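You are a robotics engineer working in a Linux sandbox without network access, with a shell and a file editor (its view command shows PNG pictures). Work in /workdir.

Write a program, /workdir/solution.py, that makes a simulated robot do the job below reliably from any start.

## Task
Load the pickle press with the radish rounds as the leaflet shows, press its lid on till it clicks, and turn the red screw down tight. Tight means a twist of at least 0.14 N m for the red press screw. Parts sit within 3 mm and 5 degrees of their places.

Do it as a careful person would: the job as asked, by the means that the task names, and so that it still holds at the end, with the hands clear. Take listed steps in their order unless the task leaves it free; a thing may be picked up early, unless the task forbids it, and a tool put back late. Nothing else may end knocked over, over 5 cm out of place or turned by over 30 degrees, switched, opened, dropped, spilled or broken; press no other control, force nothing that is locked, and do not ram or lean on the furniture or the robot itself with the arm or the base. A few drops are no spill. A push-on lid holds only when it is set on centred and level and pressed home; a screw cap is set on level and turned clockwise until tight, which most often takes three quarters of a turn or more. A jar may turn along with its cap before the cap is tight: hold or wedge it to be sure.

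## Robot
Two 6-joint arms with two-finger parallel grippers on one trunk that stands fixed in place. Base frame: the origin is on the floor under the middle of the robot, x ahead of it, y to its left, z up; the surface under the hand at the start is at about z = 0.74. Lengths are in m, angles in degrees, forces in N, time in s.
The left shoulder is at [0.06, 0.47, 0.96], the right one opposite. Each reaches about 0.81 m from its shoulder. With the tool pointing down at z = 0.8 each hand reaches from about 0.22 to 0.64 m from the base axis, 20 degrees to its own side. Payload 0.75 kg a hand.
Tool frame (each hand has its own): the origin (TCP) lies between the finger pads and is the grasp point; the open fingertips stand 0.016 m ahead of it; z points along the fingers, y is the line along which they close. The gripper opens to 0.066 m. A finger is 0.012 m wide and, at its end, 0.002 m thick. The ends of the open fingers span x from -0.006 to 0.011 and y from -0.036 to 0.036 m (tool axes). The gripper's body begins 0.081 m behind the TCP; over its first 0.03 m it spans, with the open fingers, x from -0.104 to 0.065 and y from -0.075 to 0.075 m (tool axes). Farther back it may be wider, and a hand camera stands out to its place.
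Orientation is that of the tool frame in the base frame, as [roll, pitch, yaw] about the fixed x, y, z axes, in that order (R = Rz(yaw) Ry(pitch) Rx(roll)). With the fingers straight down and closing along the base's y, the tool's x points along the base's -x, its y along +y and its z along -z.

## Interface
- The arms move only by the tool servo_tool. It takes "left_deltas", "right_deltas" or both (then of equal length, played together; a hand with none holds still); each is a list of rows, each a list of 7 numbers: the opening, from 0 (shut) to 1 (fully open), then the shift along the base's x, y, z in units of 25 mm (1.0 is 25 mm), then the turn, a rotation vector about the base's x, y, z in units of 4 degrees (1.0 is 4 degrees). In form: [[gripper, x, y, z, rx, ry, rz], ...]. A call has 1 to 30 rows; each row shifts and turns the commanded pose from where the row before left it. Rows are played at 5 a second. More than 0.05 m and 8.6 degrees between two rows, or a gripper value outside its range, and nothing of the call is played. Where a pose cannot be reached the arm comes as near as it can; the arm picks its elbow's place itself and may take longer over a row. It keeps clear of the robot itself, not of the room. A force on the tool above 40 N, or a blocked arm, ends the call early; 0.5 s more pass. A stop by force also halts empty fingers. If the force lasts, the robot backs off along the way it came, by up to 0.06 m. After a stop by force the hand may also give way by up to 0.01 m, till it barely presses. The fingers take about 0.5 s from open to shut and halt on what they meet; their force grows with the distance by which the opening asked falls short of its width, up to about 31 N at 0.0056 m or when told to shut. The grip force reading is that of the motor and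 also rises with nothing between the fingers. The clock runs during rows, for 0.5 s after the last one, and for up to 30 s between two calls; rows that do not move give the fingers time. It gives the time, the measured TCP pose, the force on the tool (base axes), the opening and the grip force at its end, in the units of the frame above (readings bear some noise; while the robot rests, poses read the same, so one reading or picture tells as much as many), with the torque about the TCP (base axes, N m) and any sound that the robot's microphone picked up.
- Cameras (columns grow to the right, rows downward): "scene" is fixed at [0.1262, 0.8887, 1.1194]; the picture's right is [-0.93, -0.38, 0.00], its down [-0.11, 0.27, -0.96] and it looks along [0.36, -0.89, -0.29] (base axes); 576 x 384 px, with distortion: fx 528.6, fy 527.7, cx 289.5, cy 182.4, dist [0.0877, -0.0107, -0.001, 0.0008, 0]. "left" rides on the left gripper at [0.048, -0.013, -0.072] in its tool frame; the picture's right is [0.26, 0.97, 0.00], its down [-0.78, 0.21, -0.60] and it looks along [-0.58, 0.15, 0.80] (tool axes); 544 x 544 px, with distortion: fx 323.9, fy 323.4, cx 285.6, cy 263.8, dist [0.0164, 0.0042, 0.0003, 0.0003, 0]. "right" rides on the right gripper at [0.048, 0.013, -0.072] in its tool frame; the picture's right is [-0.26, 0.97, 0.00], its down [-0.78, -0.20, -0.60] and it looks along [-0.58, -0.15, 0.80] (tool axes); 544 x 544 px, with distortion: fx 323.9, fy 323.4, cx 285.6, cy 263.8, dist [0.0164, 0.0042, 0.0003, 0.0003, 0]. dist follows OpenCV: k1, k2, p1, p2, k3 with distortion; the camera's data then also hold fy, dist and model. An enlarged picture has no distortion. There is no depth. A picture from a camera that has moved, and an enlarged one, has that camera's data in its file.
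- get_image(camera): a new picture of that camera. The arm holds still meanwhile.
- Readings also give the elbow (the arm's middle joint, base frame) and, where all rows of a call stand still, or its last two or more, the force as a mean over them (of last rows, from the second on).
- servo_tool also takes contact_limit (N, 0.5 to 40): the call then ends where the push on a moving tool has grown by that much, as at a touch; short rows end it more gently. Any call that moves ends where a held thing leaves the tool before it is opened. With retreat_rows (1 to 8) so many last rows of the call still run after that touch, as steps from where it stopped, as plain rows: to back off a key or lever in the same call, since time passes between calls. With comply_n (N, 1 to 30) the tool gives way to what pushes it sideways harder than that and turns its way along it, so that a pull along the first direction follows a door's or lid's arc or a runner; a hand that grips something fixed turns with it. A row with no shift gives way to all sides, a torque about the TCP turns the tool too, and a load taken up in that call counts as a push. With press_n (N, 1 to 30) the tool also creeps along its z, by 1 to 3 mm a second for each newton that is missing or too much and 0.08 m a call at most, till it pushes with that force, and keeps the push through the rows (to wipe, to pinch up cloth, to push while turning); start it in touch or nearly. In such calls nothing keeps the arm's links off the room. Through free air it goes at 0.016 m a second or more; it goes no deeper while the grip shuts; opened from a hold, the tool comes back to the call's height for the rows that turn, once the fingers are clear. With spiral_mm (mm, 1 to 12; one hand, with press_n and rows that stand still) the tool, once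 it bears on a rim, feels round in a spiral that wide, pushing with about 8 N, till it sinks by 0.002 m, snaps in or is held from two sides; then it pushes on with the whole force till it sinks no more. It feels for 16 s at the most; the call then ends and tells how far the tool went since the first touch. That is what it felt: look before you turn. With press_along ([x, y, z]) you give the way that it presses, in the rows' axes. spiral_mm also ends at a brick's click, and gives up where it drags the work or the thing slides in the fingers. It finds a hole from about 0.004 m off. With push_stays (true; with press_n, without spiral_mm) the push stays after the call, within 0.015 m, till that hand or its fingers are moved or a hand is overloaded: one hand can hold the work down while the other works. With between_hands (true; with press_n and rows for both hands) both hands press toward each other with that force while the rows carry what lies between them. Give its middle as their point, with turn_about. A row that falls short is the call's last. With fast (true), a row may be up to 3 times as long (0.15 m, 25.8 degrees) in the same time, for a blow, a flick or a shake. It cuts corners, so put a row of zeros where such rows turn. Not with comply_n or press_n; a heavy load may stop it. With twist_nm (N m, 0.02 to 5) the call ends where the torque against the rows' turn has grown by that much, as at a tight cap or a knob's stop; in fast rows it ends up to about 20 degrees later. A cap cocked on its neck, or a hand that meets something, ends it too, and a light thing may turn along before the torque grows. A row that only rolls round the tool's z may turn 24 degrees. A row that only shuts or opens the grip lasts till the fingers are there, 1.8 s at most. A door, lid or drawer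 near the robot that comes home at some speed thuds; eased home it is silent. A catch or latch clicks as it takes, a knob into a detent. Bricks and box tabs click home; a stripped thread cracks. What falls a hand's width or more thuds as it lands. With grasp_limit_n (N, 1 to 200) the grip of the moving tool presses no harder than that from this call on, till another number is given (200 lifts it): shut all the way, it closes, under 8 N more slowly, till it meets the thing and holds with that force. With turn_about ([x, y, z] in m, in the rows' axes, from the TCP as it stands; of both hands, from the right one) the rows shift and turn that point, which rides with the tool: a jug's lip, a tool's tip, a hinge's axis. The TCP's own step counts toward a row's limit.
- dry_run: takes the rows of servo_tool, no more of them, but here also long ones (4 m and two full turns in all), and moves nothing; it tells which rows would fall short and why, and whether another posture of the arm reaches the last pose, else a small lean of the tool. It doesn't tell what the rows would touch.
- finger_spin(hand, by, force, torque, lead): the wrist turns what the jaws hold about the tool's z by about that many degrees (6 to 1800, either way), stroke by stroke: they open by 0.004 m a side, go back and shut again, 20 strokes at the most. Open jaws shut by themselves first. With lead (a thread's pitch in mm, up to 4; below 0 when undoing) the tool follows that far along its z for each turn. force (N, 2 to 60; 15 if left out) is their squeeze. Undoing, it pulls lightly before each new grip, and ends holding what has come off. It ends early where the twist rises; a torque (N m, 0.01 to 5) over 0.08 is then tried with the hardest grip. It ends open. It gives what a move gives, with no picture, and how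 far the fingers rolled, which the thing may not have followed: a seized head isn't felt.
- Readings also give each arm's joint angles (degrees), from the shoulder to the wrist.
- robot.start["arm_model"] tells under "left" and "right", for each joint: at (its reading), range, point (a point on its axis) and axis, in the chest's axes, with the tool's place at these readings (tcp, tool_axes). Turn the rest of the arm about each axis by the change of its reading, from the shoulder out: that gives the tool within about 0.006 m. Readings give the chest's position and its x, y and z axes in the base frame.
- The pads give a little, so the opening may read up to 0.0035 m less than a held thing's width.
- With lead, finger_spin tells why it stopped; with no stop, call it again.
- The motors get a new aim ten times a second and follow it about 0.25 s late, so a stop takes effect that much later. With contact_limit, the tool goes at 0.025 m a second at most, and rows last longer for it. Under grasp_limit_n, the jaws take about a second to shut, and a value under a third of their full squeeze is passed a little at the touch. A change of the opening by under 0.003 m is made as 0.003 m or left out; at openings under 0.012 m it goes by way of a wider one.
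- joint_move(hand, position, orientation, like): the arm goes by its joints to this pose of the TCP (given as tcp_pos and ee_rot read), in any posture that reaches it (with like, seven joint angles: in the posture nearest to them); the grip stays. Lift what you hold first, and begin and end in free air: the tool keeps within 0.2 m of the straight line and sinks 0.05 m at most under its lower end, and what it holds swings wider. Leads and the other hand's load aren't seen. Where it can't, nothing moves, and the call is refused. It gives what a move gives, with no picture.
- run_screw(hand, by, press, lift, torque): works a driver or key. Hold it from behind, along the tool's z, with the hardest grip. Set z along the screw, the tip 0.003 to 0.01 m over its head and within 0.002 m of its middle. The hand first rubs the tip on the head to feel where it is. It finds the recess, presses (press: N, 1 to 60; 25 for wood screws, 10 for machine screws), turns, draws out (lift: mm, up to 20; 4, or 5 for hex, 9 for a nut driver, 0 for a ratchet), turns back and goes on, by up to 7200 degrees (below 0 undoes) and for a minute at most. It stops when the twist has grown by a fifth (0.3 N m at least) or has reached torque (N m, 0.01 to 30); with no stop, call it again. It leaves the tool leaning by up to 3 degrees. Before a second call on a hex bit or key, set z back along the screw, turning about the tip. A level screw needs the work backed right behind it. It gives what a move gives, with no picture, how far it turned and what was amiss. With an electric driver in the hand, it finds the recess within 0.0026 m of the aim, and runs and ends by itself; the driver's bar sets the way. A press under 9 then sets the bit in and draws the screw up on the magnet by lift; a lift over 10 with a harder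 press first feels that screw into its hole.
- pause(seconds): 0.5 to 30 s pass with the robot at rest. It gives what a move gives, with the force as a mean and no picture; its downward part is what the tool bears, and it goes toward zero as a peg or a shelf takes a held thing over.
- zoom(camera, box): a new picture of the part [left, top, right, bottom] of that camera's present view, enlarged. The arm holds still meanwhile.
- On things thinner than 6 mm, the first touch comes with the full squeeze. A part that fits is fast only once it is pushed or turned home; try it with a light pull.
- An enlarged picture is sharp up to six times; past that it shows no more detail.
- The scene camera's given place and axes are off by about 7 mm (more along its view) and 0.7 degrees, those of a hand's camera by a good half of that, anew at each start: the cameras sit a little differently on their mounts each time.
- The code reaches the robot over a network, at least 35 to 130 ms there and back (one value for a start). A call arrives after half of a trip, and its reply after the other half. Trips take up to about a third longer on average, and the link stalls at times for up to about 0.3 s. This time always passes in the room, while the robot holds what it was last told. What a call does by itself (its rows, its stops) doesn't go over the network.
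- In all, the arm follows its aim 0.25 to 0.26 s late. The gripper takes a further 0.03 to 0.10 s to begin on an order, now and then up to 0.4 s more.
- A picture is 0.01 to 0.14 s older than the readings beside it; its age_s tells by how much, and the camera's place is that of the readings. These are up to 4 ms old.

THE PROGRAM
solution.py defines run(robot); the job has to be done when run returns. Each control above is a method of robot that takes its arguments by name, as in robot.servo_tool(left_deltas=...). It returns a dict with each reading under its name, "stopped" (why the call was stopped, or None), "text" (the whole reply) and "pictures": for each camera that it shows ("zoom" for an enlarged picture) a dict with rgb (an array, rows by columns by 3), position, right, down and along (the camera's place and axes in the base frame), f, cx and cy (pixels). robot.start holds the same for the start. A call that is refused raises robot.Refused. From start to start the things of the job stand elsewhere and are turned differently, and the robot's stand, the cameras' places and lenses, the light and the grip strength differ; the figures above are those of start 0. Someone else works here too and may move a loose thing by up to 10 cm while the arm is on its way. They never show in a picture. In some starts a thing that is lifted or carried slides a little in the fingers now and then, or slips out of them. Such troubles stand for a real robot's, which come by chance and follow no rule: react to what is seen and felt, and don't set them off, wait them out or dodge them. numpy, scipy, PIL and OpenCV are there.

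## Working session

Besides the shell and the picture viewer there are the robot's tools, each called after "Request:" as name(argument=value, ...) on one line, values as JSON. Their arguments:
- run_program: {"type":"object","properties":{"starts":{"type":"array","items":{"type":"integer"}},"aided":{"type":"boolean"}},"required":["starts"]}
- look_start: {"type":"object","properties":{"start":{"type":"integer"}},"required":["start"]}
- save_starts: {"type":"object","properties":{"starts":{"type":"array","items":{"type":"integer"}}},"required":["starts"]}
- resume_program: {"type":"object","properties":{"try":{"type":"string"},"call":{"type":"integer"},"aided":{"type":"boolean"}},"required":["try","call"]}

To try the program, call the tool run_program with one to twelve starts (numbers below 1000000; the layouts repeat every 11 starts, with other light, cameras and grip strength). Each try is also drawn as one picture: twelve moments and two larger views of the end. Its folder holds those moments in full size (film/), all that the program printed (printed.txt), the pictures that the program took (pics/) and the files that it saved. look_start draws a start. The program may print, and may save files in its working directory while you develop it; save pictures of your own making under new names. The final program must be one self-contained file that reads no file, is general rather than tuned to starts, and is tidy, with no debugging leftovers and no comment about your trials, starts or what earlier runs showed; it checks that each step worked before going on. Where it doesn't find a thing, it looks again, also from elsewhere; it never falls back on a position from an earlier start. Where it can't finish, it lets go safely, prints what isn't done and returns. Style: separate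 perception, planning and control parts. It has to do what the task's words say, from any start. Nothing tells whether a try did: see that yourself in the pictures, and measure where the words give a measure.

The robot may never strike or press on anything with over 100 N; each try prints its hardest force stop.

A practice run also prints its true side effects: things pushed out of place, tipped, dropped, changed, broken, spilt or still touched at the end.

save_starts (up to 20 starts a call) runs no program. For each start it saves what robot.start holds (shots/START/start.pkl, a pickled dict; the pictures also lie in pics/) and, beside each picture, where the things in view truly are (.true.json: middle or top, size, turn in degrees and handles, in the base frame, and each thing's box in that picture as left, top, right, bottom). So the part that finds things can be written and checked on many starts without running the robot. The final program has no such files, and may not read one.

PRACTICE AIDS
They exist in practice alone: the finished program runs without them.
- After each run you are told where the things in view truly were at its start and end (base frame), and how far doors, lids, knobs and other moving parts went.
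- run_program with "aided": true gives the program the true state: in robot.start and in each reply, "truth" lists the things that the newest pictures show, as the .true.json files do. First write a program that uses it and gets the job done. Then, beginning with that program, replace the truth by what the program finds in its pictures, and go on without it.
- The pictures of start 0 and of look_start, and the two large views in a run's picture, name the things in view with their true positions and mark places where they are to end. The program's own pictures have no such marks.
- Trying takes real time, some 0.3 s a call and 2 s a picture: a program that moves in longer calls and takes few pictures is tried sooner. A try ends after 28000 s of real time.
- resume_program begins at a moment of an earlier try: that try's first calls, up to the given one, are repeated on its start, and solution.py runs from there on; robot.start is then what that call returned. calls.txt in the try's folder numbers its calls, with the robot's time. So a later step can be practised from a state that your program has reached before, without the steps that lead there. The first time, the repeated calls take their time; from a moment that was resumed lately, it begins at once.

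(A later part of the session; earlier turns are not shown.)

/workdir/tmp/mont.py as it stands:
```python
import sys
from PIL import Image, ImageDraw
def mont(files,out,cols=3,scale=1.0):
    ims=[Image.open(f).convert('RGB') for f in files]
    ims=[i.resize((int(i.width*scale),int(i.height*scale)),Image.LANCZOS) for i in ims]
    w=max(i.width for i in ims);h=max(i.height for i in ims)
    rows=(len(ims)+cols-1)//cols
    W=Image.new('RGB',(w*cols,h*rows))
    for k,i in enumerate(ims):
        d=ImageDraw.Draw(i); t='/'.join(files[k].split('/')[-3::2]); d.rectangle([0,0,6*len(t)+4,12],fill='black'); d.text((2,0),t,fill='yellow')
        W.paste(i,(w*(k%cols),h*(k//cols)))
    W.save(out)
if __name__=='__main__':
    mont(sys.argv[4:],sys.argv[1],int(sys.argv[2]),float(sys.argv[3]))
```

```bash
cd /workdir; cat src/i_steps.py; cat dev/full.py dev/show.sh dev/res.sh dev/pics.py
```

```text
# ----------------------------------------------------------------------------
# Control, part 3: the steps of the job
# ----------------------------------------------------------------------------
class Job(Worker):
    """The leaflet's steps, each with its check."""
    DROP, LANDED = 5 * MM, sigmas((2.5, 2.5, 0.5), (1, 1, 0.1))
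    # Readings of the wrist's torque (N m); its own friction makes up about 0.15 of them.
    FREE_TWIST, TIGHT_TWIST = 0.3, 0.46

    def steps(self):
        return [("find the parts", self.prepare),
                ("put the rack in", lambda: self.repeat(self.insert, "rack")),
                ("lay the radish rounds on it", self.load_rounds),
                ("put the plate on them", lambda: self.repeat(self.insert, "plate")),
                ("see that the screw stays in reach", lambda: self.repeat(self.lay_out, "screw")),
                ("set the lid on", lambda: self.repeat(self.insert, "lid")),
                ("press the lid on", lambda: self.repeat(self.press_lid, "lid")),
                ("stand the screw in the lid", lambda: self.repeat(self.stand_screw, "screw")),
                ("turn the screw tight", lambda: self.repeat(self.tighten, "screw"))]

    def prepare(self):
        self.calibrate()
        self.survey()

    def repeat(self, step, name, *arguments):
        """Try a step; after a setback, let go, find the part again and try anew."""
        for _ in range(6):
            try:
                return step(name, *arguments)
            except Setback as setback:
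                print(f"{setback}; trying again")
                self.recover(name)
        raise Unfinished(f"too much went wrong with the {name}")

    def recover(self, name):
        for _ in range(3):
            try:
                self.let_go()
                if name not in self.world.value:
                    self.survey()
                elif self.world.parent[name] is None:
                    self.relocate(name)
                return
            except Setback as setback:
                print(f"{setback}; trying again")

    def insert(self, name):
        """Lower one of the square parts into the tub's mouth."""
        world = self.world
        turn = yaw_of(world.frame(name, "tub"))
        goal = pose(LEVELS[name] * UP, rz(turn - wrap(turn, np.pi / 2)))
        transfer = self.fetch(name, goal)
        hand, arm = transfer.hand, self.arms[transfer.hand]
        seat = self.seat(name, transfer, goal)

        def way():
            tub = world.frame("tub")
            poses = funnel(tub @ seat, tub, arm.chain.bearing(tub[:3, 3]),
                           (4 if name == "lid" else 8) * DEG)
            return [T @ world.frame(hand, name) for T in poses]

        for _ in range(3):
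            self.hover(hand, lambda: raised(way()[0], 0.025))
            self.watch(hand, ["tub", name])
            arm.glide(way()[0])
            self.watch(hand, ["tub", name])
            self.look(hand, [name, "tub"])
            arm.glide(way()[1], step=3 * MM, free=False)
            arm.glide(*way()[2:5], step=2 * MM, free=False)
            if arm.reached(way()[4], 4 * MM):
                arm.glide(way()[5], step=3 * MM, free=False)
                world.loosen(name, sigmas(1, 2))
                self.look(hand, [name])
                if self.rests(name, seat, 3.5 * MM, 3 * DEG):
                    break
            arm.glide(raised(arm.pose, 0.02), free=False)
        else:
            raise Setback(f"the {name} doesn't go into the tub")
        self.release(hand, name, transfer.grip, "tub")
        world.set(name, seat, sigmas(1, 1), "tub")
        if self.inspect(hand, [name])[name] is False or not self.rests(name, seat, 3 * MM, 3 * DEG):
            world.attach(name, None)
            raise Setback(f"the {name} doesn't lie level in the tub")

    def rests(self, name, seat, slack, tilt):
        """Whether the part is level and as deep in the tub as its seat."""
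        T = self.world.frame(name, "tub")
        return abs(T[2, 3] - seat[2, 3]) < slack and tilt_of(T) < tilt

    def place_of(self, quarter):
        """A round's place in the tub; the rack has a little play there."""
        return pose([*(quarter + self.world.frame("rack", "tub")[:2, 3] / 2), LEVELS["radish"]])

    def free_quarters(self, name=None):
        """The quarters that hold no round, or only the named one."""
        taken = [self.world.frame(part, "tub")[:2, 3] for part in RADISHES
                 if part != name and self.world.parent[part] == "tub"]
        return [q for q in QUARTERS if all(np.linalg.norm(q - t) > 20 * MM for t in taken)]

    def load_rounds(self):
        world, rounds = self.world, list(RADISHES)
        while rounds:
            quarters = self.free_quarters()
            index, quarter = self.planner.next_round(rounds, [
                world.frame("tub") @ raised(self.place_of(q), self.DROP) for q in quarters])
            self.repeat(self.lay_round, rounds.pop(index), quarters[quarter])
        for name in RADISHES:
            world.loosen(name, sigmas((1, 1, 0), 0))
        for name, seen in self.inspect(None, RADISHES).items():
            if not (seen and self.in_place(name)):
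                self.repeat(self.lay_round, name, self.quarter_of(name))

    def lay_round(self, name, quarter):
        """Bring a round to the quarter, unless it is down in the tub, and straighten it there."""
        world = self.world
        if world.parent[name] is None and self.fallen_in(name):
            world.attach(name, "tub")
        elif world.parent[name] is None:
            self.bring_round(name, raised(self.place_of(quarter), self.DROP))
            world.set(name, self.place_of(quarter), self.LANDED, "tub")
        for _ in range(6):
            if not self.inspect(None, [name])[name]:
                world.attach(name, None)
                raise Setback(f"the {name} doesn't lie flat in its quarter")
            if self.in_place(name):
                return
            place = self.place_of(self.quarter_of(name))
            flat = self.rests(name, place, 3 * MM, 6 * DEG)
            self.drag(name, place)
            if not flat:
                world.set(name, place, self.LANDED, "tub")
        raise Setback(f"the {name} is still off its place")

    def bring_round(self, name, goal):
        world, transfer = self.world, self.fetch(name, goal)
        hand, arm = transfer.hand, self.arms[transfer.hand]

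        def tool(height):
            return raised(world.frame("tub") @ seat @ world.frame(hand, name), height)

        seat = self.seat(name, transfer, goal)
        self.hover(hand, lambda: tool(0.07))
        seat = self.seat(name, transfer, goal)
        arm.glide(tool(0.05), tool(0.022))
        self.look(hand)
        arm.glide(tool(0.012), tool(0.0), step=3 * MM)
        world.loosen(name, sigmas(0.7, 2))
        self.look(hand)
        arm.settle(tool(0.0), across=0.8 * MM)
        self.release(hand, name, transfer.grip, "tub")

    def fallen_in(self, name):
        """Whether a round lies in the tub, where the fingers can't get round it."""
        inside = np.abs(self.world.frame(name, "tub")[:2, 3]).max() < INSIDE
        return inside and (self.world.frame(name, "tub")[2, 3] < 25 * MM or self.planner.taking(
            name, GRIPS["radish"], self.world.frame(name)).min() > 8)

    def quarter_of(self, name):
        """The free quarter that a round in the tub lies in, or leans into."""
        T = self.world.frame(name, "tub")
        toward = T[:2, 3] + 30 * MM * T[:2, 2]
        return min(self.free_quarters(name), key=lambda quarter: np.linalg.norm(quarter - toward))

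    def in_place(self, name):
        """Whether a round lies flat at its place, measured from the tub and from the rack."""
        quarter = self.quarter_of(name)
        miss = self.world.frame(name, "tub")[:2, 3] - quarter
        miss = np.linalg.norm([miss, miss - self.world.value["rack"][:2, 3]], axis=1).max()
        return miss < 2.4 * MM and self.rests(name, self.place_of(quarter), 3 * MM, 6 * DEG)

    def drag(self, name, place):
        """Slide a round to its place, with the fingertips resting on its top."""
        world, width = self.world, 14 * MM
        hand, tool = self.planner.pointing(carry(world.frame(name), 22 * MM * UP), width, name,
                                           tilts=range(0, 26, 5))
        if hand is None:
            raise Unfinished(f"no hand can straighten the {name}")
        arm, tool = self.arms[hand], inverse(world.frame("tub")) @ tool
        arm.opening = width
        self.hover(hand, lambda: raised(world.frame("tub") @ tool, 0.05))
        arm.glide(raised(world.frame("tub") @ tool, 0.005))
        arm.glide(world.frame("tub") @ tool, free=False)
        arm.bear_down(arm.pose, 4.0)
        for _ in range(4):
            world.loosen(name, sigmas((2, 2, 0), 0))
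            seen = self.look(hand)[name]
            miss = offset(world.frame("tub") @ place, world.frame(name))[:2]
            if np.linalg.norm(miss) < 0.9 * MM:
                break
            arm.slide(miss)
            world.value[name] = nudged(world.value[name],
                                       np.r_[miss @ world.frame("tub")[:2, :2], np.zeros(4)])
            if not seen:
                break
        arm.bear_down(arm.pose, 0.0)
        arm.glide(raised(arm.pose, 0.05))
        world.loosen(name, sigmas((1.5, 1.5, 0), 0))

    def lay_out(self, name):
        transfer = self.planner.early_transfer()
        if transfer:
            self.take(name, transfer)
            self.put_down(transfer.hand, transfer.grip, transfer.stop)

    def press_lid(self, name):
        """Press beside the lid's boss with both fingertips, harder and harder, till it clicks."""
        world, width = self.world, 52 * MM
        hand, tool = self.planner.pointing(carry(world.frame(name), 11.9 * MM * UP), width, name,
                                           tilts=range(0, 21, 5))
        if hand is None:
            raise Unfinished("no hand can press on the lid")
        arm, tool = self.arms[hand], inverse(world.frame("tub")) @ tool
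        arm.opening = width
        self.hover(hand, lambda: raised(world.frame("tub") @ tool, 0.035))
        tool = world.frame("tub") @ tool
        arm.settle(raised(tool, 0.003))
        arm.heard = None
        for force in range(12, 45, 4):
            if arm.bear_down(tool, force) or arm.heard:
                break
        clicked = arm.heard
        arm.bear_down(tool, 0.0)
        arm.glide(raised(tool, 0.04))
        if not clicked:
            raise Setback("the lid didn't click")

    def screw_pose(self, height):
        return pose([*self.world.frame("lid", "tub")[:2, 3], height])

    def stand_screw(self, name):
        """Set the screw into the lid's hole, where it stands on its thread."""
        world, goal = self.world, self.screw_pose(LEVELS[name])
        transfer = self.fetch(name, goal)
        hand, arm = transfer.hand, self.arms[transfer.hand]

        def tool(height):
            return raised(world.frame("tub") @ seat @ world.frame(hand, name), height)

        for _ in range(3):
            seat = self.seat(name, transfer, goal)
            self.hover(hand, lambda: tool(0.053))
            seat = self.seat(name, transfer, self.screw_pose(LEVELS[name]))
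            arm.glide(tool(0.032))
            self.watch(hand, [name, "lid"])
            self.look(hand)
            arm.settle(tool(0.031))
            arm.glide(tool(0.019), step=2 * MM, free=False)
            if arm.reached(tool(0.019), 3.5 * MM):
                arm.glide(tool(0.001), step=3 * MM, free=False)
                world.loosen(name, sigmas(1, 3))
                self.look(hand, [name])
                if self.rests(name, seat, 5 * MM, 6 * DEG):
                    break
            arm.glide(raised(arm.pose, 0.03), free=False)
        else:
            raise Setback("the screw doesn't go into the lid")
        self.release(hand, name, transfer.grip, "tub")
        world.set(name, self.screw_pose(LEVELS[name]) @ pose(rotation=rz(yaw_of(
            world.frame(name, "tub")))), sigmas((0.4, 0.4, 1), (0.7, 0.7, 6)), "tub")
        if not self.inspect(hand, [name])[name]:
            world.attach(name, None)
            raise Setback("the screw doesn't stand in the lid")

    def tighten(self, name):
        """Turn the screw down stroke by stroke, looking at it and at the lid after each."""
        world = self.world
        hand = self.planner.turning_hand()
        if hand is None:
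            raise Unfinished("no hand can turn the screw")
        arm = self.arms[hand]

        def grasp():
            return self.planner.knob_grasp(hand)

        def to_go():
            return world.frame(name, "tub")[2, 3] - SCREW_HOME

        arm.opening = Gripper.OPEN
        self.hover(hand, lambda: raised(grasp(), 0.025))
        for _ in range(16):
            arm.glide(raised(grasp(), 0.002))
            arm.settle(grasp())
            arm.shut(200)
            if abs(arm.width - 45 * MM) > 4 * MM:
                raise Setback("the fingers didn't close on the screw's knob")
            start = arm.angles[5]
            tight = self.stroke(arm, (7 if to_go() > 2.7 * MM else 2.5) * DEG)
            turned = arm.angles[5] - start
            arm.bear_down(arm.pose, 0.0)
            arm.open(Gripper.OPEN)
            world.value[name] = world.value[name] @ pose(-turned / 2 / np.pi * PITCH * UP,
                                                         rz(-turned))
            world.loosen(name, sigmas((0, 0, 0.5), (0, 0, 5)))
            world.loosen("tub", sigmas((2, 2, 0), (0, 0, 3)))
            arm.glide(raised(arm.pose, 0.012))
            arm.roll(-(arm.angles[5] + 130 * DEG), 7.5 * DEG)
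            if not all(self.look(hand, ["lid", name], loose=name).values()):
                raise Setback("the screw or the lid is not where it was")
            if tight and to_go() < 2.5 * MM:
                return
        raise Unfinished("the screw doesn't get tight")

    def stroke(self, arm, pace):
        """Turn the gripped knob, at that pace while it runs free, else by steps; True if tight.

        Bearing down on the knob keeps the tub from turning along.
        """
        steps = 0
        while arm.angles[5] < 150 * DEG and steps < 60:
            if not arm.push:
                arm.bear_down(arm.pose, 22.0)
            for _ in range(4):
                arm.roll(min(self.TIGHT_TWIST + 0.07 - arm.twist, 0.35) / arm.ROLL_STIFFNESS, DEG)
                if arm.twist > self.TIGHT_TWIST:
                    return True
            steps += 4
            if arm.twist < self.FREE_TWIST and steps < 16:
                arm.roll(155 * DEG - arm.angles[5], pace, twist_nm=0.1)
        return False


def run(robot):
    job = Job(robot)
    steps = job.steps()
    try:
        while steps:
            steps[0][1]()
            steps.pop(0)
    except (Unfinished, Setback, robot.Refused) as trouble:
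        print(f"Stopped: {trouble}. Not done: {'; '.join(title for title, _ in steps)}.")
    else:
        print("The press is loaded, its lid has clicked and the screw is tight.")
    try:
        job.let_go()
        for hand in HANDS:
            job.park(hand)
    except (Unfinished, Setback, robot.Refused) as trouble:
        print(f"The hands may not be clear: {trouble}.")
import builtins as _bi
def print(*a): P('PRINT',*a); _bi.print(str(a[0])[:60])
def _wrap(cls,name,after=None,before=None):
    f=getattr(cls,name)
    def g(self,*a,**k):
        if before: before(self,*a,**k)
        r=f(self,*a,**k)
        if after: after(self,r,*a,**k)
        return r
    setattr(cls,name,g)
def _n(): return f'[{_R[0].n}]'
_wrap(Worker,'take',before=lambda s,n,t:P(_n(),'TAKE',n,'%.1f'%t.cost,t.hand,t.grip.kind,'head',round(heading_of(t.grasp)/DEG),'vert',round(np.arccos(-(s.world.frame(n)@t.grasp)[2,2])/DEG),'stop' if t.stop is not None else ''),
      after=lambda s,r,n,t:P(_n(),'  took',s.arms[t.hand].width,U(s.world.frame(t.hand,n),t.grasp)))
for _m in('relocate','relocate_tub','drag','put_down','survey','let_go'): _wrap(Worker if hasattr(Worker,_m) else Job,_m,before=lambda s,*a,_m=_m:P(_n(),_m.upper(),*[x for x in a if isinstance(x,str)][:1]))
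_wrap(Arm,'reached',after=lambda arm,r,t,sl:P(_n(),'  follows',r,U(arm.pose,t)))
_wrap(Job,'rests',after=lambda s,r,n,seat,*a:P(_n(),'  rests',r,U(s.world.frame(n,'tub'),seat)))
_wrap(Worker,'inspect',after=lambda s,r,h,names:P(_n(),'  inspect',r,[U(s.world.frame(n,'tub')) for n in names]))
_wrap(Arm,'roll',after=lambda s,r,a,st,**k:k and P(_n(),'  roll',round(a/DEG),round(s.angles[5]/DEG),r,s.reply[s.hand+'_wrist_torque'][2],s.reply[s.hand+'_force'],'z %.1f'%(s.world.frame('screw','tub')[2,3]/MM),'tub',U(s.world.frame('tub'))[[0,1,5]]))
_wrap(Arm,'bear_down',after=lambda s,r,t,f:f and P(_n(),'  bear',f,r,s.reply[s.hand+'_force'],U(s.pose,t)[:3]))
_wrap(Job,'stroke',after=lambda s,r,arm,pace:P(_n(),'  stroke',r,round(arm.angles[5]/DEG),arm.twist))
_wrap(Arm,'roll',after=lambda s,r,a,st,**k:st<2*DEG and P('      step %.1f %.2f'%(s.angles[5]/DEG,s.twist)))
_wrap(Job,'repeat',before=lambda s,step,n,*a:_R[0].mark(s,f'{step.__name__} {n}'))
_st={}
def _rel(s,hand,name,grip,parent):
    if 'radish' in name and parent: w=s.world; _st[name]=(w.frame(name,'tub'),w.frame(hand,'tub'),hand)
def _ins(s,r,hand,names):
    n=names[0]
    if n in _st:
        T,H,hand=_st.pop(n); F=s.world.frame(n,'tub'); rack=s.world.frame('rack','tub')[:2,3]; q=np.sign(F[:2,3])*0.028+rack/2
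        lean=tilt_of(T); d=unit(T[:2,2]); u=unit(H[:2,1]); u*=np.sign(u@d); v=unit(H[:2,0]-u*(u@H[:2,0])); mid=carry(T,[0,0,0.012])
        low=carry(T,ring(circle(19.2),0)*MM)[:,2].min()-LEVELS['radish']
        P('RAD',hand,' '.join('%.1f'%x for x in [lean/DEG,np.arcsin(d@v)/DEG,np.arcsin(H[:2,2]@v)/DEG,low/MM,*[a@b/MM for a in(mid[:2]-q,F[:2,3]-q) for b in(u,v)],np.sign(v@q),np.linalg.norm(rack)/MM]),r[n])
_wrap(Worker,'release',before=_rel); _wrap(Worker,'inspect',after=_ins)
def resume(R,first):
    job=R.restore(Job,BLOB); steps=job.steps()[first:]
    try:
        for t,f in steps: f()
    finally: P('END',R.n)
    job.let_go()
    for h in HANDS: job.park(h)
def experiment(R):
    try: real_run(R)
    finally: P('END',R.n)
#!/bin/bash
grep -v "sees\|follows True\|rests True\|  bear\|  took" /workdir/runs/$1/out.txt | cut -c1-${2:-150} | awk '/  step/{printf "%s/%s ",$2,$3; next}{print}'
#!/bin/bash
# usage: res.sh run_folder mark first_step_index
cd /workdir; (cat dev/full.py; echo "experiment=lambda R:resume(R,$3)") > tmp/e.py; python3 dev/mk.py tmp/e.py "$1" "$2"
# usage: pics.py run call call ... -> tmp/m.png
exec(open('/workdir/dev/lib.py').read())
log=loadlog('runs/'+sys.argv[1]); fs=[log[int(c)]['file'] for c in sys.argv[2:]]
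os.system(f'python3 tmp/mont.py tmp/m.png {min(len(fs),4)} 0.6 '+' '.join(fs))
```

```bash
cd /workdir; bash dev/show.sh 035_start124 | grep -v "roll\|stroke" | head -90; ls runs/035_start124; cat dev/logged.py dev/lib.py dev/mk.py dev/replay.py
```

```text
[4] SURVEY
MARK insert rack call 19
[19] TAKE rack 0.0 left rack head 180 vert 5 
[46]   inspect {'rack': True} [array([ 0.8, -0.9,  4.1, -0.2, -0.1, 89.9])]
MARK lay_round radish 3 call 46
[46] TAKE radish 3 4.1 right radish head 70 vert 9 
[74]   inspect {'radish 3': True} [array([-25.7,  27.2,  10.4,  -0.3,  -2.1,  -0. ])]
RAD right 16.1 -1.0 -9.8 5.3 2.5 -0.5 0.3 -1.8 1.0 1.4 True
[74] DRAG radish 3
[94]   inspect {'radish 3': True} [array([-26.2,  26. ,  10.1,  -0.3,  -2. ,  -0. ])]
[94] DRAG radish 3
[123]   inspect {'radish 3': True} [array([-27.2,  26. ,   9.9,  -0.3,  -1.8,  -0. ])]
MARK lay_round radish 1 call 123
[123] TAKE radish 1 5.5 left radish head 90 vert 14 
[147]   inspect {'radish 1': True} [array([-27.8, -28.1,  10.5,  -1.2,  -0.2,  -0. ])]
RAD left 16.1 -0.5 15.3 3.9 3.0 0.4 0.3 0.2 1.0 1.2 True
MARK lay_round radish 2 call 147
[147] TAKE radish 2 4.0 left radish head -20 vert 20 
[177]   inspect {'radish 2': True} [array([ 29.9, -27.3,  10.4,  -0.3,  -0.6,   0. ])]
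RAD left 19.1 0.0 -20.5 4.9 3.3 -0.6 1.2 -1.3 -1.0 1.1 True
MARK lay_round radish 4 call 177
[177] TAKE radish 4 5.6 right radish head 70 vert 7 
[205]   inspect {'radish 4': True} [array([29.5, 30.9, 10.4, -0.3, -0.8,  0. ])]
RAD right 22.1 0.6 16.2 4.3 2.7 -0.3 -3.3 1.1 1.0 1.1 True
[205] DRAG radish 4
[226]   inspect {'radish 4': True} [array([27.6, 27.6,  9.9, -0.1, -0.7,  0. ])]
[229]   inspect {'radish 1': True, 'radish 2': True, 'radish 3': True, 'radish 4': True} [array([-27.4, -28.3,  10.2,  -1.8,  -0.3,  -0. ]), array([ 3
MARK insert plate call 229
[229] TAKE plate 0.1 left plate head -70 vert 0 
[254]   inspect {'plate': False} [array([ 0., -0., 32., -0.,  0., 90.])]
PRINT the plate doesn't lie level in the tub; trying again
[254] LET_GO
[254] RELOCATE plate
[256] TAKE plate 1.2 left plate head -90 vert 12 
[282]   inspect {'plate': True} [array([ 0.5, -1.1, 31.1,  0.4, -0.3,  0.1])]
MARK lay_out screw call 282
MARK insert lid call 282
[282] TAKE lid 0.0 left lid head -100 vert 5 
[308]   inspect {'lid': True} [array([-4.9, -0. , 59. , -0. ,  0.3, -0.1])]
MARK press_lid lid call 308
  [313] servo_tool {'heard': 'snap'}
MARK stand_screw screw call 315
[315] TAKE screw 6.0 left faces head 150 vert 33 stop
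[323] PUT_DOWN left
[330] TAKE screw 1.5 left screw head -150 vert 31 
PRINT the screw is not between the fingers; trying again
[334] LET_GO
[336] RELOCATE screw
[338] TAKE screw 3.4 left screw head -90 vert 45 
[364]   inspect {'screw': True} [array([ -4.7,  -0. , 107.5,   0. ,   0. ,   0.3])]
MARK tighten screw call 364
-144.0/0.19 -142.6/0.14 -141.1/0.14 -139.6/0.18   [533] servo_tool {'stopped': 'stopped in row 26 (left hand): the torque grew by the amount asked; the commanded pose is now the measured one', 'stop
PRINT The press is loaded, its lid has clicked and the screw is tight.
[542] LET_GO
END 546
calls.txt
film
film.png
log.pkl
marks.pkl
out.txt
pics
printed.txt
solution.py
import pickle as _pk, time as _tm, base64 as _b64, zlib as _zl, traceback as _tb
np.set_printoptions(precision=2,suppress=True,linewidth=200)
_out=[]
def P(*a): _out.append(' '.join(str(x) for x in a))
def U(T,S=None): return np.round(offset(T,np.eye(4) if S is None else S)/sigmas(1,1),1)
class Logged:
    def __init__(s,r):
        s._r=r; s.start=r.start; s.Refused=r.Refused; s.log=[]; s.n=0; s.tag=None; s.marks={}
        s.log.append(s._strip(r.start,'start',{}))
    def _strip(s,r,name,k):
        e={a:b for a,b in r.items() if a!='pictures'}; e['name']=name; e['args']=k; e['n']=s.n; e['tag']=s.tag
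        e['pics']={c:{a:b for a,b in p.items() if a!='rgb'} for c,p in r.get('pictures',{}).items()}
        return e
    def __getattr__(s,name):
        f=getattr(s._r,name)
        def g(**k):
            r=f(**k); s.n+=1; s.log.append(s._strip(r,name,k))
            odd={a:b for a,b in r.items() if b is not None and not a.startswith(('left_','right_','chest')) and a not in('text','time','pictures','truth','taken') and 'joints allow' not in a and 'times; it has' not in a}
            if odd: P(f'  [{s.n}] {name}',odd)
            return r
        return g
    def mark(s,job,label):
        st={'n':s.n,'world':{k:v for k,v in vars(job.world).items() if k!='chains'},'shoulders':{h:c.shoulder for h,c in job.world.chains.items()},
            'arms':{h:{k:v for k,v in vars(a).items() if k not in('robot','world','chain','reply')} for h,a in job.arms.items()},
            'mounts':job.eyes.mounts,'lenses':{h:{k:v for k,v in vars(l).items() if k not in('rgb','smooth','open')} for h,l in job.eyes.lenses.items()},
            'planner':{k:v for k,v in vars(job.planner).items() if k!='world'},'job':{k:v for k,v in vars(job).items() if k not in('robot','world','arms','eyes','planner')}}
        s.marks[label]=_pk.dumps(st); P(f'MARK {label} call {s.n}')
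    def restore(s,cls,blob):
        st=_pk.loads(_zl.decompress(_b64.b64decode(blob))); s.n=st['n']
        def make(c,d): o=c.__new__(c); vars(o).update(d); return o
        w=make(World,st['world']); w.chains={h:make(Chain,{'shoulder':p}) for h,p in st['shoulders'].items()}
        job=s.job=make(cls,st["job"]); job.robot=s; job.world=w
        job.arms={h:make(Arm,dict(d,robot=s,world=w,chain=w.chains[h],reply=s.start)) for h,d in st['arms'].items()}
        job.eyes=make(Eyes,dict(robot=s,world=w,mounts=st['mounts'],lenses={h:make(Picture,d) for h,d in st['lenses'].items()}))
        job.planner=make(Planner,dict(st['planner'],world=w)); return job
    def save(s):
        if getattr(s._r,'offline',False) is True: return
        _pk.dump(s.log,open('log.pkl','wb')); _pk.dump(s.marks,open('marks.pkl','wb')); open('out.txt','w').write('\n'.join(_out)+'\n')
_track=View.track
_fits=[]
def _tr(self,name):
    w=self.world; T0=w.frame(name,self.camera); f0=self.fit; got=[]
    self.fit=lambda *a:got.append(f0(*a)) or got[-1]
    r=_track(self,name); del self.fit; f=got[0]
    _fits.append((_R[0].n,self.picture,name,f,r)) if getattr(_R[0]._r,'offline',False) is True else None
    if r is not None: P(f'    [{_R[0].n}] {self.hand} sees {name}: {r} {f.count}/{f.expected} s={getattr(f,"surprise",-1):.0f}',U(f.T,T0))
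    return r
View.track=_tr
_R=[None]
def run(robot):
    robot=_R[0]=Logged(robot)
    try: experiment(robot)
    except Exception:
        P(_tb.format_exc()); print(_tb.format_exc()[-400:])
    finally: robot.save()
import sys,pickle,json,time,glob,os
sys.path.insert(0,'/workdir/dev')
from PIL import Image
from io_ import loadpic
for f_ in sorted(glob.glob('/workdir/src/*.py')): exec(compile(open(f_).read(),f_,'exec'))
np.set_printoptions(precision=2,suppress=True,linewidth=200)
def toolT(st,h): return pose(st[h+'_tcp_pos'],Rotation.from_euler('xyz',st[h+'_ee_rot'],degrees=True).as_matrix())
def loadlog(run):
    log=pickle.load(open(run+'/log.pkl','rb'))
    fs=sorted(f for f in glob.glob(run+'/pics/*.png') if not os.path.basename(f).startswith('000'))
    es=[e for e in log if e['name'] in('get_image','zoom')]
    for e,f in zip(es,fs): e['file']=f
    return log
def chains_of(st): return {h:Chain(st['arm_model'][h],st['chest position']) for h in HANDS}
# usage: mk.py dev/eN.py [run_folder mark]  -> solution.py
import sys,glob,pickle,base64,zlib
src=[open(f).read().rstrip('\n')+'\n' for f in sorted(glob.glob('/workdir/src/*.py'))]
s='\n\n'.join(src)
if len(sys.argv)>1:
    blob=None
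    if len(sys.argv)>3:
        m=pickle.load(open(sys.argv[2]+'/marks.pkl','rb'))[sys.argv[3]]; blob=base64.b64encode(zlib.compress(m)).decode(); print('resume at call',pickle.loads(m)['n'])
    s=s.replace('\ndef run(robot):','\ndef real_run(robot):')+'\n'+open('/workdir/dev/logged.py').read()+f'\nBLOB={blob!r}\n'+open(sys.argv[1]).read()
compile(s,'solution.py','exec')
open('/workdir/solution.py','w').write(s)
# usage: replay.py run_folder [call numbers to draw...]  (replays the present solution.py on the logged replies)
import sys,pickle,glob,os,numpy as np,cv2
from PIL import Image
sys.path.insert(0,'/workdir/dev')
def draw(G,pic,fits,sc=1):
    im=cv2.resize(pic.rgb,None,fx=sc,fy=sc,interpolation=cv2.INTER_CUBIC)
    for F in fits:
        if not hasattr(F,'match'): continue
        o=F.outline
        for p,m,sg in zip(pic.project(G['carry'](F.T,o.shape.points[o.index])),F.match,o.signed):
            cv2.circle(im,tuple(np.round(((p+.5)*sc-.5)*8).astype(int)),7,((0,255,0) if sg else (0,0,255)) if m>0.25 else ((255,0,0) if sg else (255,128,255)),-1,cv2.LINE_AA,3)
        for p in pic.project(G['carry'](F.T,o.shape.dots[F.dot_index])): cv2.circle(im,tuple(np.round(((p+.5)*sc-.5)*8).astype(int)),10,(0,255,255),-1,cv2.LINE_AA,3)
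    return im
class Stop(BaseException): pass
class Fake:
    offline=True
    class Refused(Exception): pass
    def __init__(s,run,until=10**9):
        s.log=pickle.load(open(run+'/log.pkl','rb')); s.k=0; s.until=until
        fs=sorted(glob.glob(run+'/pics/*.png'),key=lambda f:int(os.path.basename(f).split('_')[0])); s.first=[f for f in fs if os.path.basename(f).startswith('000')]
        es=[e for e in s.log[1:] if e['name'] in('get_image','zoom')]
        for e,f in zip(es[::-1],fs[::-1]): e['file']=f
        s.start=s.reply(s.log[0])
    def reply(s,e):
        r={k:v for k,v in e.items() if k not in('name','args','n','tag','pics','file')}; r['pictures']={}
        for c,p in e['pics'].items():
            f=e.get('file') or [f for f in s.first if c in os.path.basename(f)]
            if f: r['pictures'][c]=dict(p,rgb=np.array(Image.open(f if isinstance(f,str) else f[0]).convert('RGB')))
        return r
    def __getattr__(s,name):
        def g(**k):
            s.k+=1
            if s.k>=len(s.log) or s.log[s.k]['name']!=name or s.log[s.k]['n']>s.until: print('replay ends at',s.k,name); raise Stop
            return s.reply(s.log[s.k])
        return g
def replay(run,until=10**9,patch=None):
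    G={}; exec(compile(open('/workdir/solution.py').read(),'/workdir/solution.py','exec'),G)
    if patch: patch(G)
    try: G['run'](Fake(run,until))
    except Stop: pass
    return G
def sheet(G,calls,out='/workdir/tmp/m.png',cols=3,sc=1):
    ims=[]
    for n in calls:
        fs=[f for f in G['_fits'] if f[0]==n]
        if not fs: continue
        im=draw(G,fs[0][1],[f[3] for f in fs],sc); cv2.putText(im,str(n),(4,18),0,.6,(255,255,0),2); ims.append(im)
    cols=min(cols,len(ims)); ims+=[ims[0]*0]*(-len(ims)%cols)
    Image.fromarray(np.vstack([np.hstack(ims[i:i+cols]) for i in range(0,len(ims),cols)])).save(out)
if __name__=='__main__':
    calls=[int(a) for a in sys.argv[2:]]
    G=replay(sys.argv[1],max(calls) if calls else 10**9)
    if calls: sheet(G,calls)
    else: print('\n'.join(G['_out']))
```

```bash
cd /workdir; export OMP_NUM_THREADS=1; grep "sees" runs/035_start124/out.txt | awk -F'[][]' '$2>=226 && $2<=312' | cut -c1-130 | grep -v "radish\|screw" ; time python3 dev/replay.py runs/035_start124 229 253 254 282 307 308
```

```text
    [228] left sees tub: True 141/141 s=0 [-0.1 -0.2 -0.4 -0.   0.  -0. ]
    [228] left sees lid: True 55/55 s=1 [-0.2 -0.1 -0.  -0.   0.1 -0. ]
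    [231] left sees tub: True 45/65 s=5 [ 1.8  0.9  0.6 -0.   0.3 -0.4]
    [231] left sees plate: True 86/106 s=1 [0.2 0.1 0.1 0.  0.1 0.1]
    [233] left sees plate: True 76/90 s=1 [ 0.3 -0.2 -0.1  0.1  0.  -0. ]
    [237] left sees plate: True 56/75 s=0 [-0.3 -0.2  0.2  0.   0.1  0. ]
    [239] left sees tub: True 21/21 s=1 [-0.4  1.   0.6 -0.  -0.2  0.1]
    [239] left sees plate: True 76/76 s=0 [-0.   0.   0.1 -0.  -0.1 -0.2]
    [241] right sees tub: True 139/159 s=7 [ 0.7  0.2 -0.5  0.2  0.  -0. ]
    [241] right sees plate: True 112/120 s=1 [-0.3  0.5 -0.6 -0.1 -0.   0.1]
    [243] right sees tub: True 137/149 s=6 [-0.  -0.1 -0.1  0.2 -0.  -0. ]
    [243] right sees plate: True 126/129 s=1 [-0.  -0.4 -0.1 -0.1 -0.1  0. ]
    [244] left sees plate: True 75/75 s=1 [ 0.  -0.1  0.   0.1  0.1 -0.1]
    [248] left sees plate: True 59/59 s=0 [ 0.1  0.   0.  -0.3  0.  -0.1]
    [253] left sees tub: True 132/137 s=5 [-2.8 -1.4 -0.6  0.1 -0.1  0.2]
    [253] left sees lid: True 62/62 s=1 [ 0.3  0.2  0.2 -0.1  0.1 -0.1]
    [254] left sees plate: False 12/30 s=1 [-0.3 -0.3  0.7 -0.1  0.2 -0.2]
    [256] left sees tub: True 111/113 s=2 [-1.  -0.8  0.1  0.  -0.   0.1]
    [256] left sees lid: True 84/84 s=2 [-0.4 -0.1  0.3 -0.1  0.  -0.1]
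    [258] left sees tub: False 39/69 s=1 [-0.7  0.8  0.3 -0.1 -0.1  0.1]
    [258] left sees plate: True 57/61 s=6 [-3.8  5.1 -5.7 -2.6 -1.3 -1. ]
    [260] left sees plate: True 47/65 s=1 [ 0.2  0.4 -0.6  0.  -0.  -0.1]
    [264] left sees plate: True 41/59 s=0 [ 0.3  0.4  0.6 -0.1 -0.3  0.1]
    [266] left sees plate: True 45/59 s=0 [ 0.  -0.   0.1 -0.   0.1 -0. ]
    [268] right sees tub: True 142/161 s=6 [ 1.3  0.2 -0.9  0.1  0.2 -0.1]
    [269] right sees tub: True 143/164 s=4 [ 0.1  0.1 -0.5  0.1 -0.  -0. ]
    [269] right sees plate: True 110/115 s=4 [-0.1 -0.   1.  -0.4  0.3 -0.1]
    [271] right sees tub: True 138/149 s=4 [ 0.1  0.  -0.2  0.2 -0.   0. ]
    [271] right sees plate: True 126/128 s=7 [ 0.1 -0.3 -0.  -0.2 -0.1 -0.4]
    [272] left sees plate: True 52/59 s=2 [-0.1  0.1 -0.1 -0.  -0.1 -0.2]
    [276] left sees plate: True 36/36 s=0 [-0.  -0.  -0.4 -0.  -0.2 -0.3]
    [281] left sees tub: True 146/146 s=4 [-0.6 -2.4 -1.3  0.1  0.1 -0.1]
    [281] left sees plate: True 35/36 s=3 [-0.7  0.5  1.7 -0.1  0.3  0.1]
    [281] left sees lid: True 59/59 s=2 [ 0.1  0.8  0.4 -0.1  0.   0.1]
    [282] left sees plate: True 32/34 s=1 [ 0.  -0.1  0.7 -0.1  0.  -0. ]
    [284] left sees tub: False 90/142 s=2 [-0.2  1.6  0.  -0.2 -0.1  0. ]
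    [284] left sees lid: True 92/92 s=9 [-0.5  1.9 -0.9 -0.   0.1 -0.2]
    [286] left sees lid: True 74/74 s=9 [ 0.2  0.7 -1.3  0.  -0.1 -0.2]
    [290] left sees lid: True 60/60 s=2 [-0.6  0.2 -0.2 -0.  -2.6  2.6]
    [292] left sees lid: True 60/60 s=0 [-0.  0. -0. -0. -0.  0.]
    [294] right sees tub: True 154/156 s=6 [ 0.7  0.3  0.2  0.2 -0.1  0.1]
    [295] right sees tub: True 151/152 s=4 [ 0.1  0.1 -0.1  0.2 -0.   0. ]
    [295] right sees lid: True 86/87 s=9 [-2.7  1.7 -0.8 -0.3 -0.4 -0.4]
    [297] right sees tub: True 141/141 s=5 [ 0.   0.   0.1  0.2 -0.   0. ]
    [297] right sees lid: True 98/102 s=10 [ 1.8 -0.6 -0.3 -0.1  0.2  0. ]
    [298] left sees lid: True 60/60 s=1 [ 0.  -0.1  0.   0.  -0.1 -0.1]
    [302] left sees lid: True 60/60 s=0 [ 0.1 -0.1 -0.1  0.3 -0.1  0.1]
    [307] left sees tub: True 31/31 s=7 [ 2.4  3.2  1.1 -0.2 -0.1  0.2]
    [307] left sees lid: True 140/141 s=28 [-3.4 -3.5 -2.6  0.2 -0.2  0. ]
    [308] left sees lid: True 137/137 s=1 [-0.1 -0.1 -0.4 -0.  -0.   0. ]
    [310] left sees lid: True 112/112 s=4 [ 0.2  1.7 -0.3 -0.3  0.1  0. ]
the plate doesn't lie level in the tub; trying again
replay ends at 309 servo_tool
real	0m33.919s
user	0m32.776s
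sys	0m0.491s
```

View /workdir/tmp/m.png

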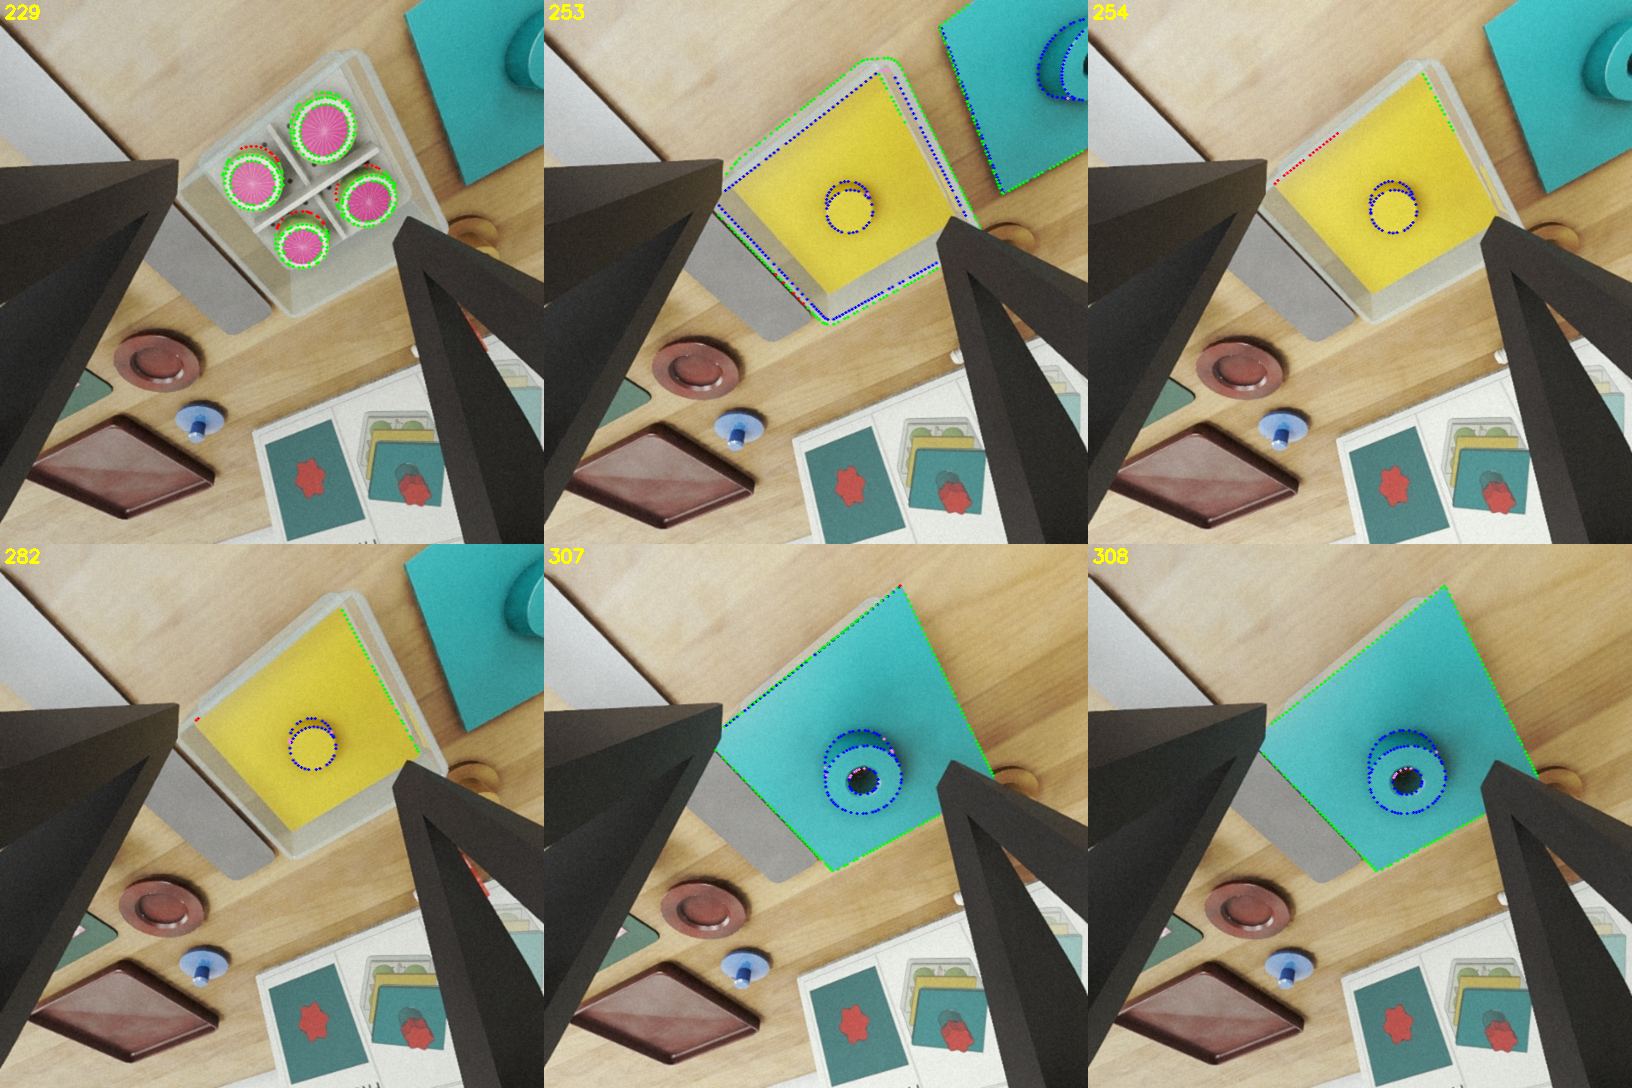

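```bash
cd /workdir; ls shots/0/pics; head -c 1200 shots/0/pics/000_left.true.json; echo; cat dev/ed.py
```

```text
000_left.json
000_left.png
000_left.true.json
000_right.json
000_right.png
000_right.true.json
000_scene.json
000_scene.png
000_scene.true.json
{"time_s": 0.0, "things": [{"name": "pickle press tub", "centre": [0.442, 0.082, 0.773], "size": [0.116, 0.116, 0.066], "yaw": -90.0, "tilt": 0, "foot_top_z": [0.74, 0.806], "box": [-6, 18, 117, 201]}, {"name": "drain rack", "centre": [0.31, 0.095, 0.753], "size": [0.106, 0.106, 0.025], "yaw": -88.0, "tilt": 0, "foot_top_z": [0.74, 0.765], "box": [-7, -29, 124, 24]}, {"name": "pressure plate", "centre": [0.314, 0.222, 0.751], "size": [0.105, 0.105, 0.022], "yaw": -88.0, "tilt": 0, "foot_top_z": [0.74, 0.762], "box": [151, -24, 301, 80]}, {"name": "radish round", "centre": [0.35, -0.068, 0.755], "size": [0.039, 0.039, 0.022], "yaw": -105.0, "tilt": 15, "foot_top_z": [0.738, 0.772]}, {"name": "radish round", "centre": [0.576, 0.023, 0.751], "size": [0.039, 0.039, 0.022], "yaw": 79.0, "tilt": 0, "foot_top_z": [0.74, 0.762]}, {"name": "radish round", "centre": [0.408, -0.05, 0.759], "size": [0.039, 0.039, 0.022], "yaw": -90.0, "tilt": 0, "foot_top_z": [0.748, 0.77]}, {"name": "radish round", "centre": [0.58, -0.048, 0.751], "size": [0.039, 0.039, 0.022], "yaw": 79.0, "tilt": 0, "foot_top_z": [0.74, 0.762]}, {"name": "pickle press lid", "centre": [0.455, 0.261, 0.757], "size": [0.116, 0
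def sub(p,a,b):
    p='/workdir/'+p; s=open(p).read(); assert s.count(a)==1,(p,a[:60],s.count(a)); open(p,'w').write(s.replace(a,b))
def cut(p,a,b,new):
    p='/workdir/'+p; s=open(p).read(); i=s.index(a); j=s.index(b,i) if b else len(s); open(p,'w').write(s[:i]+new+s[j:])
```

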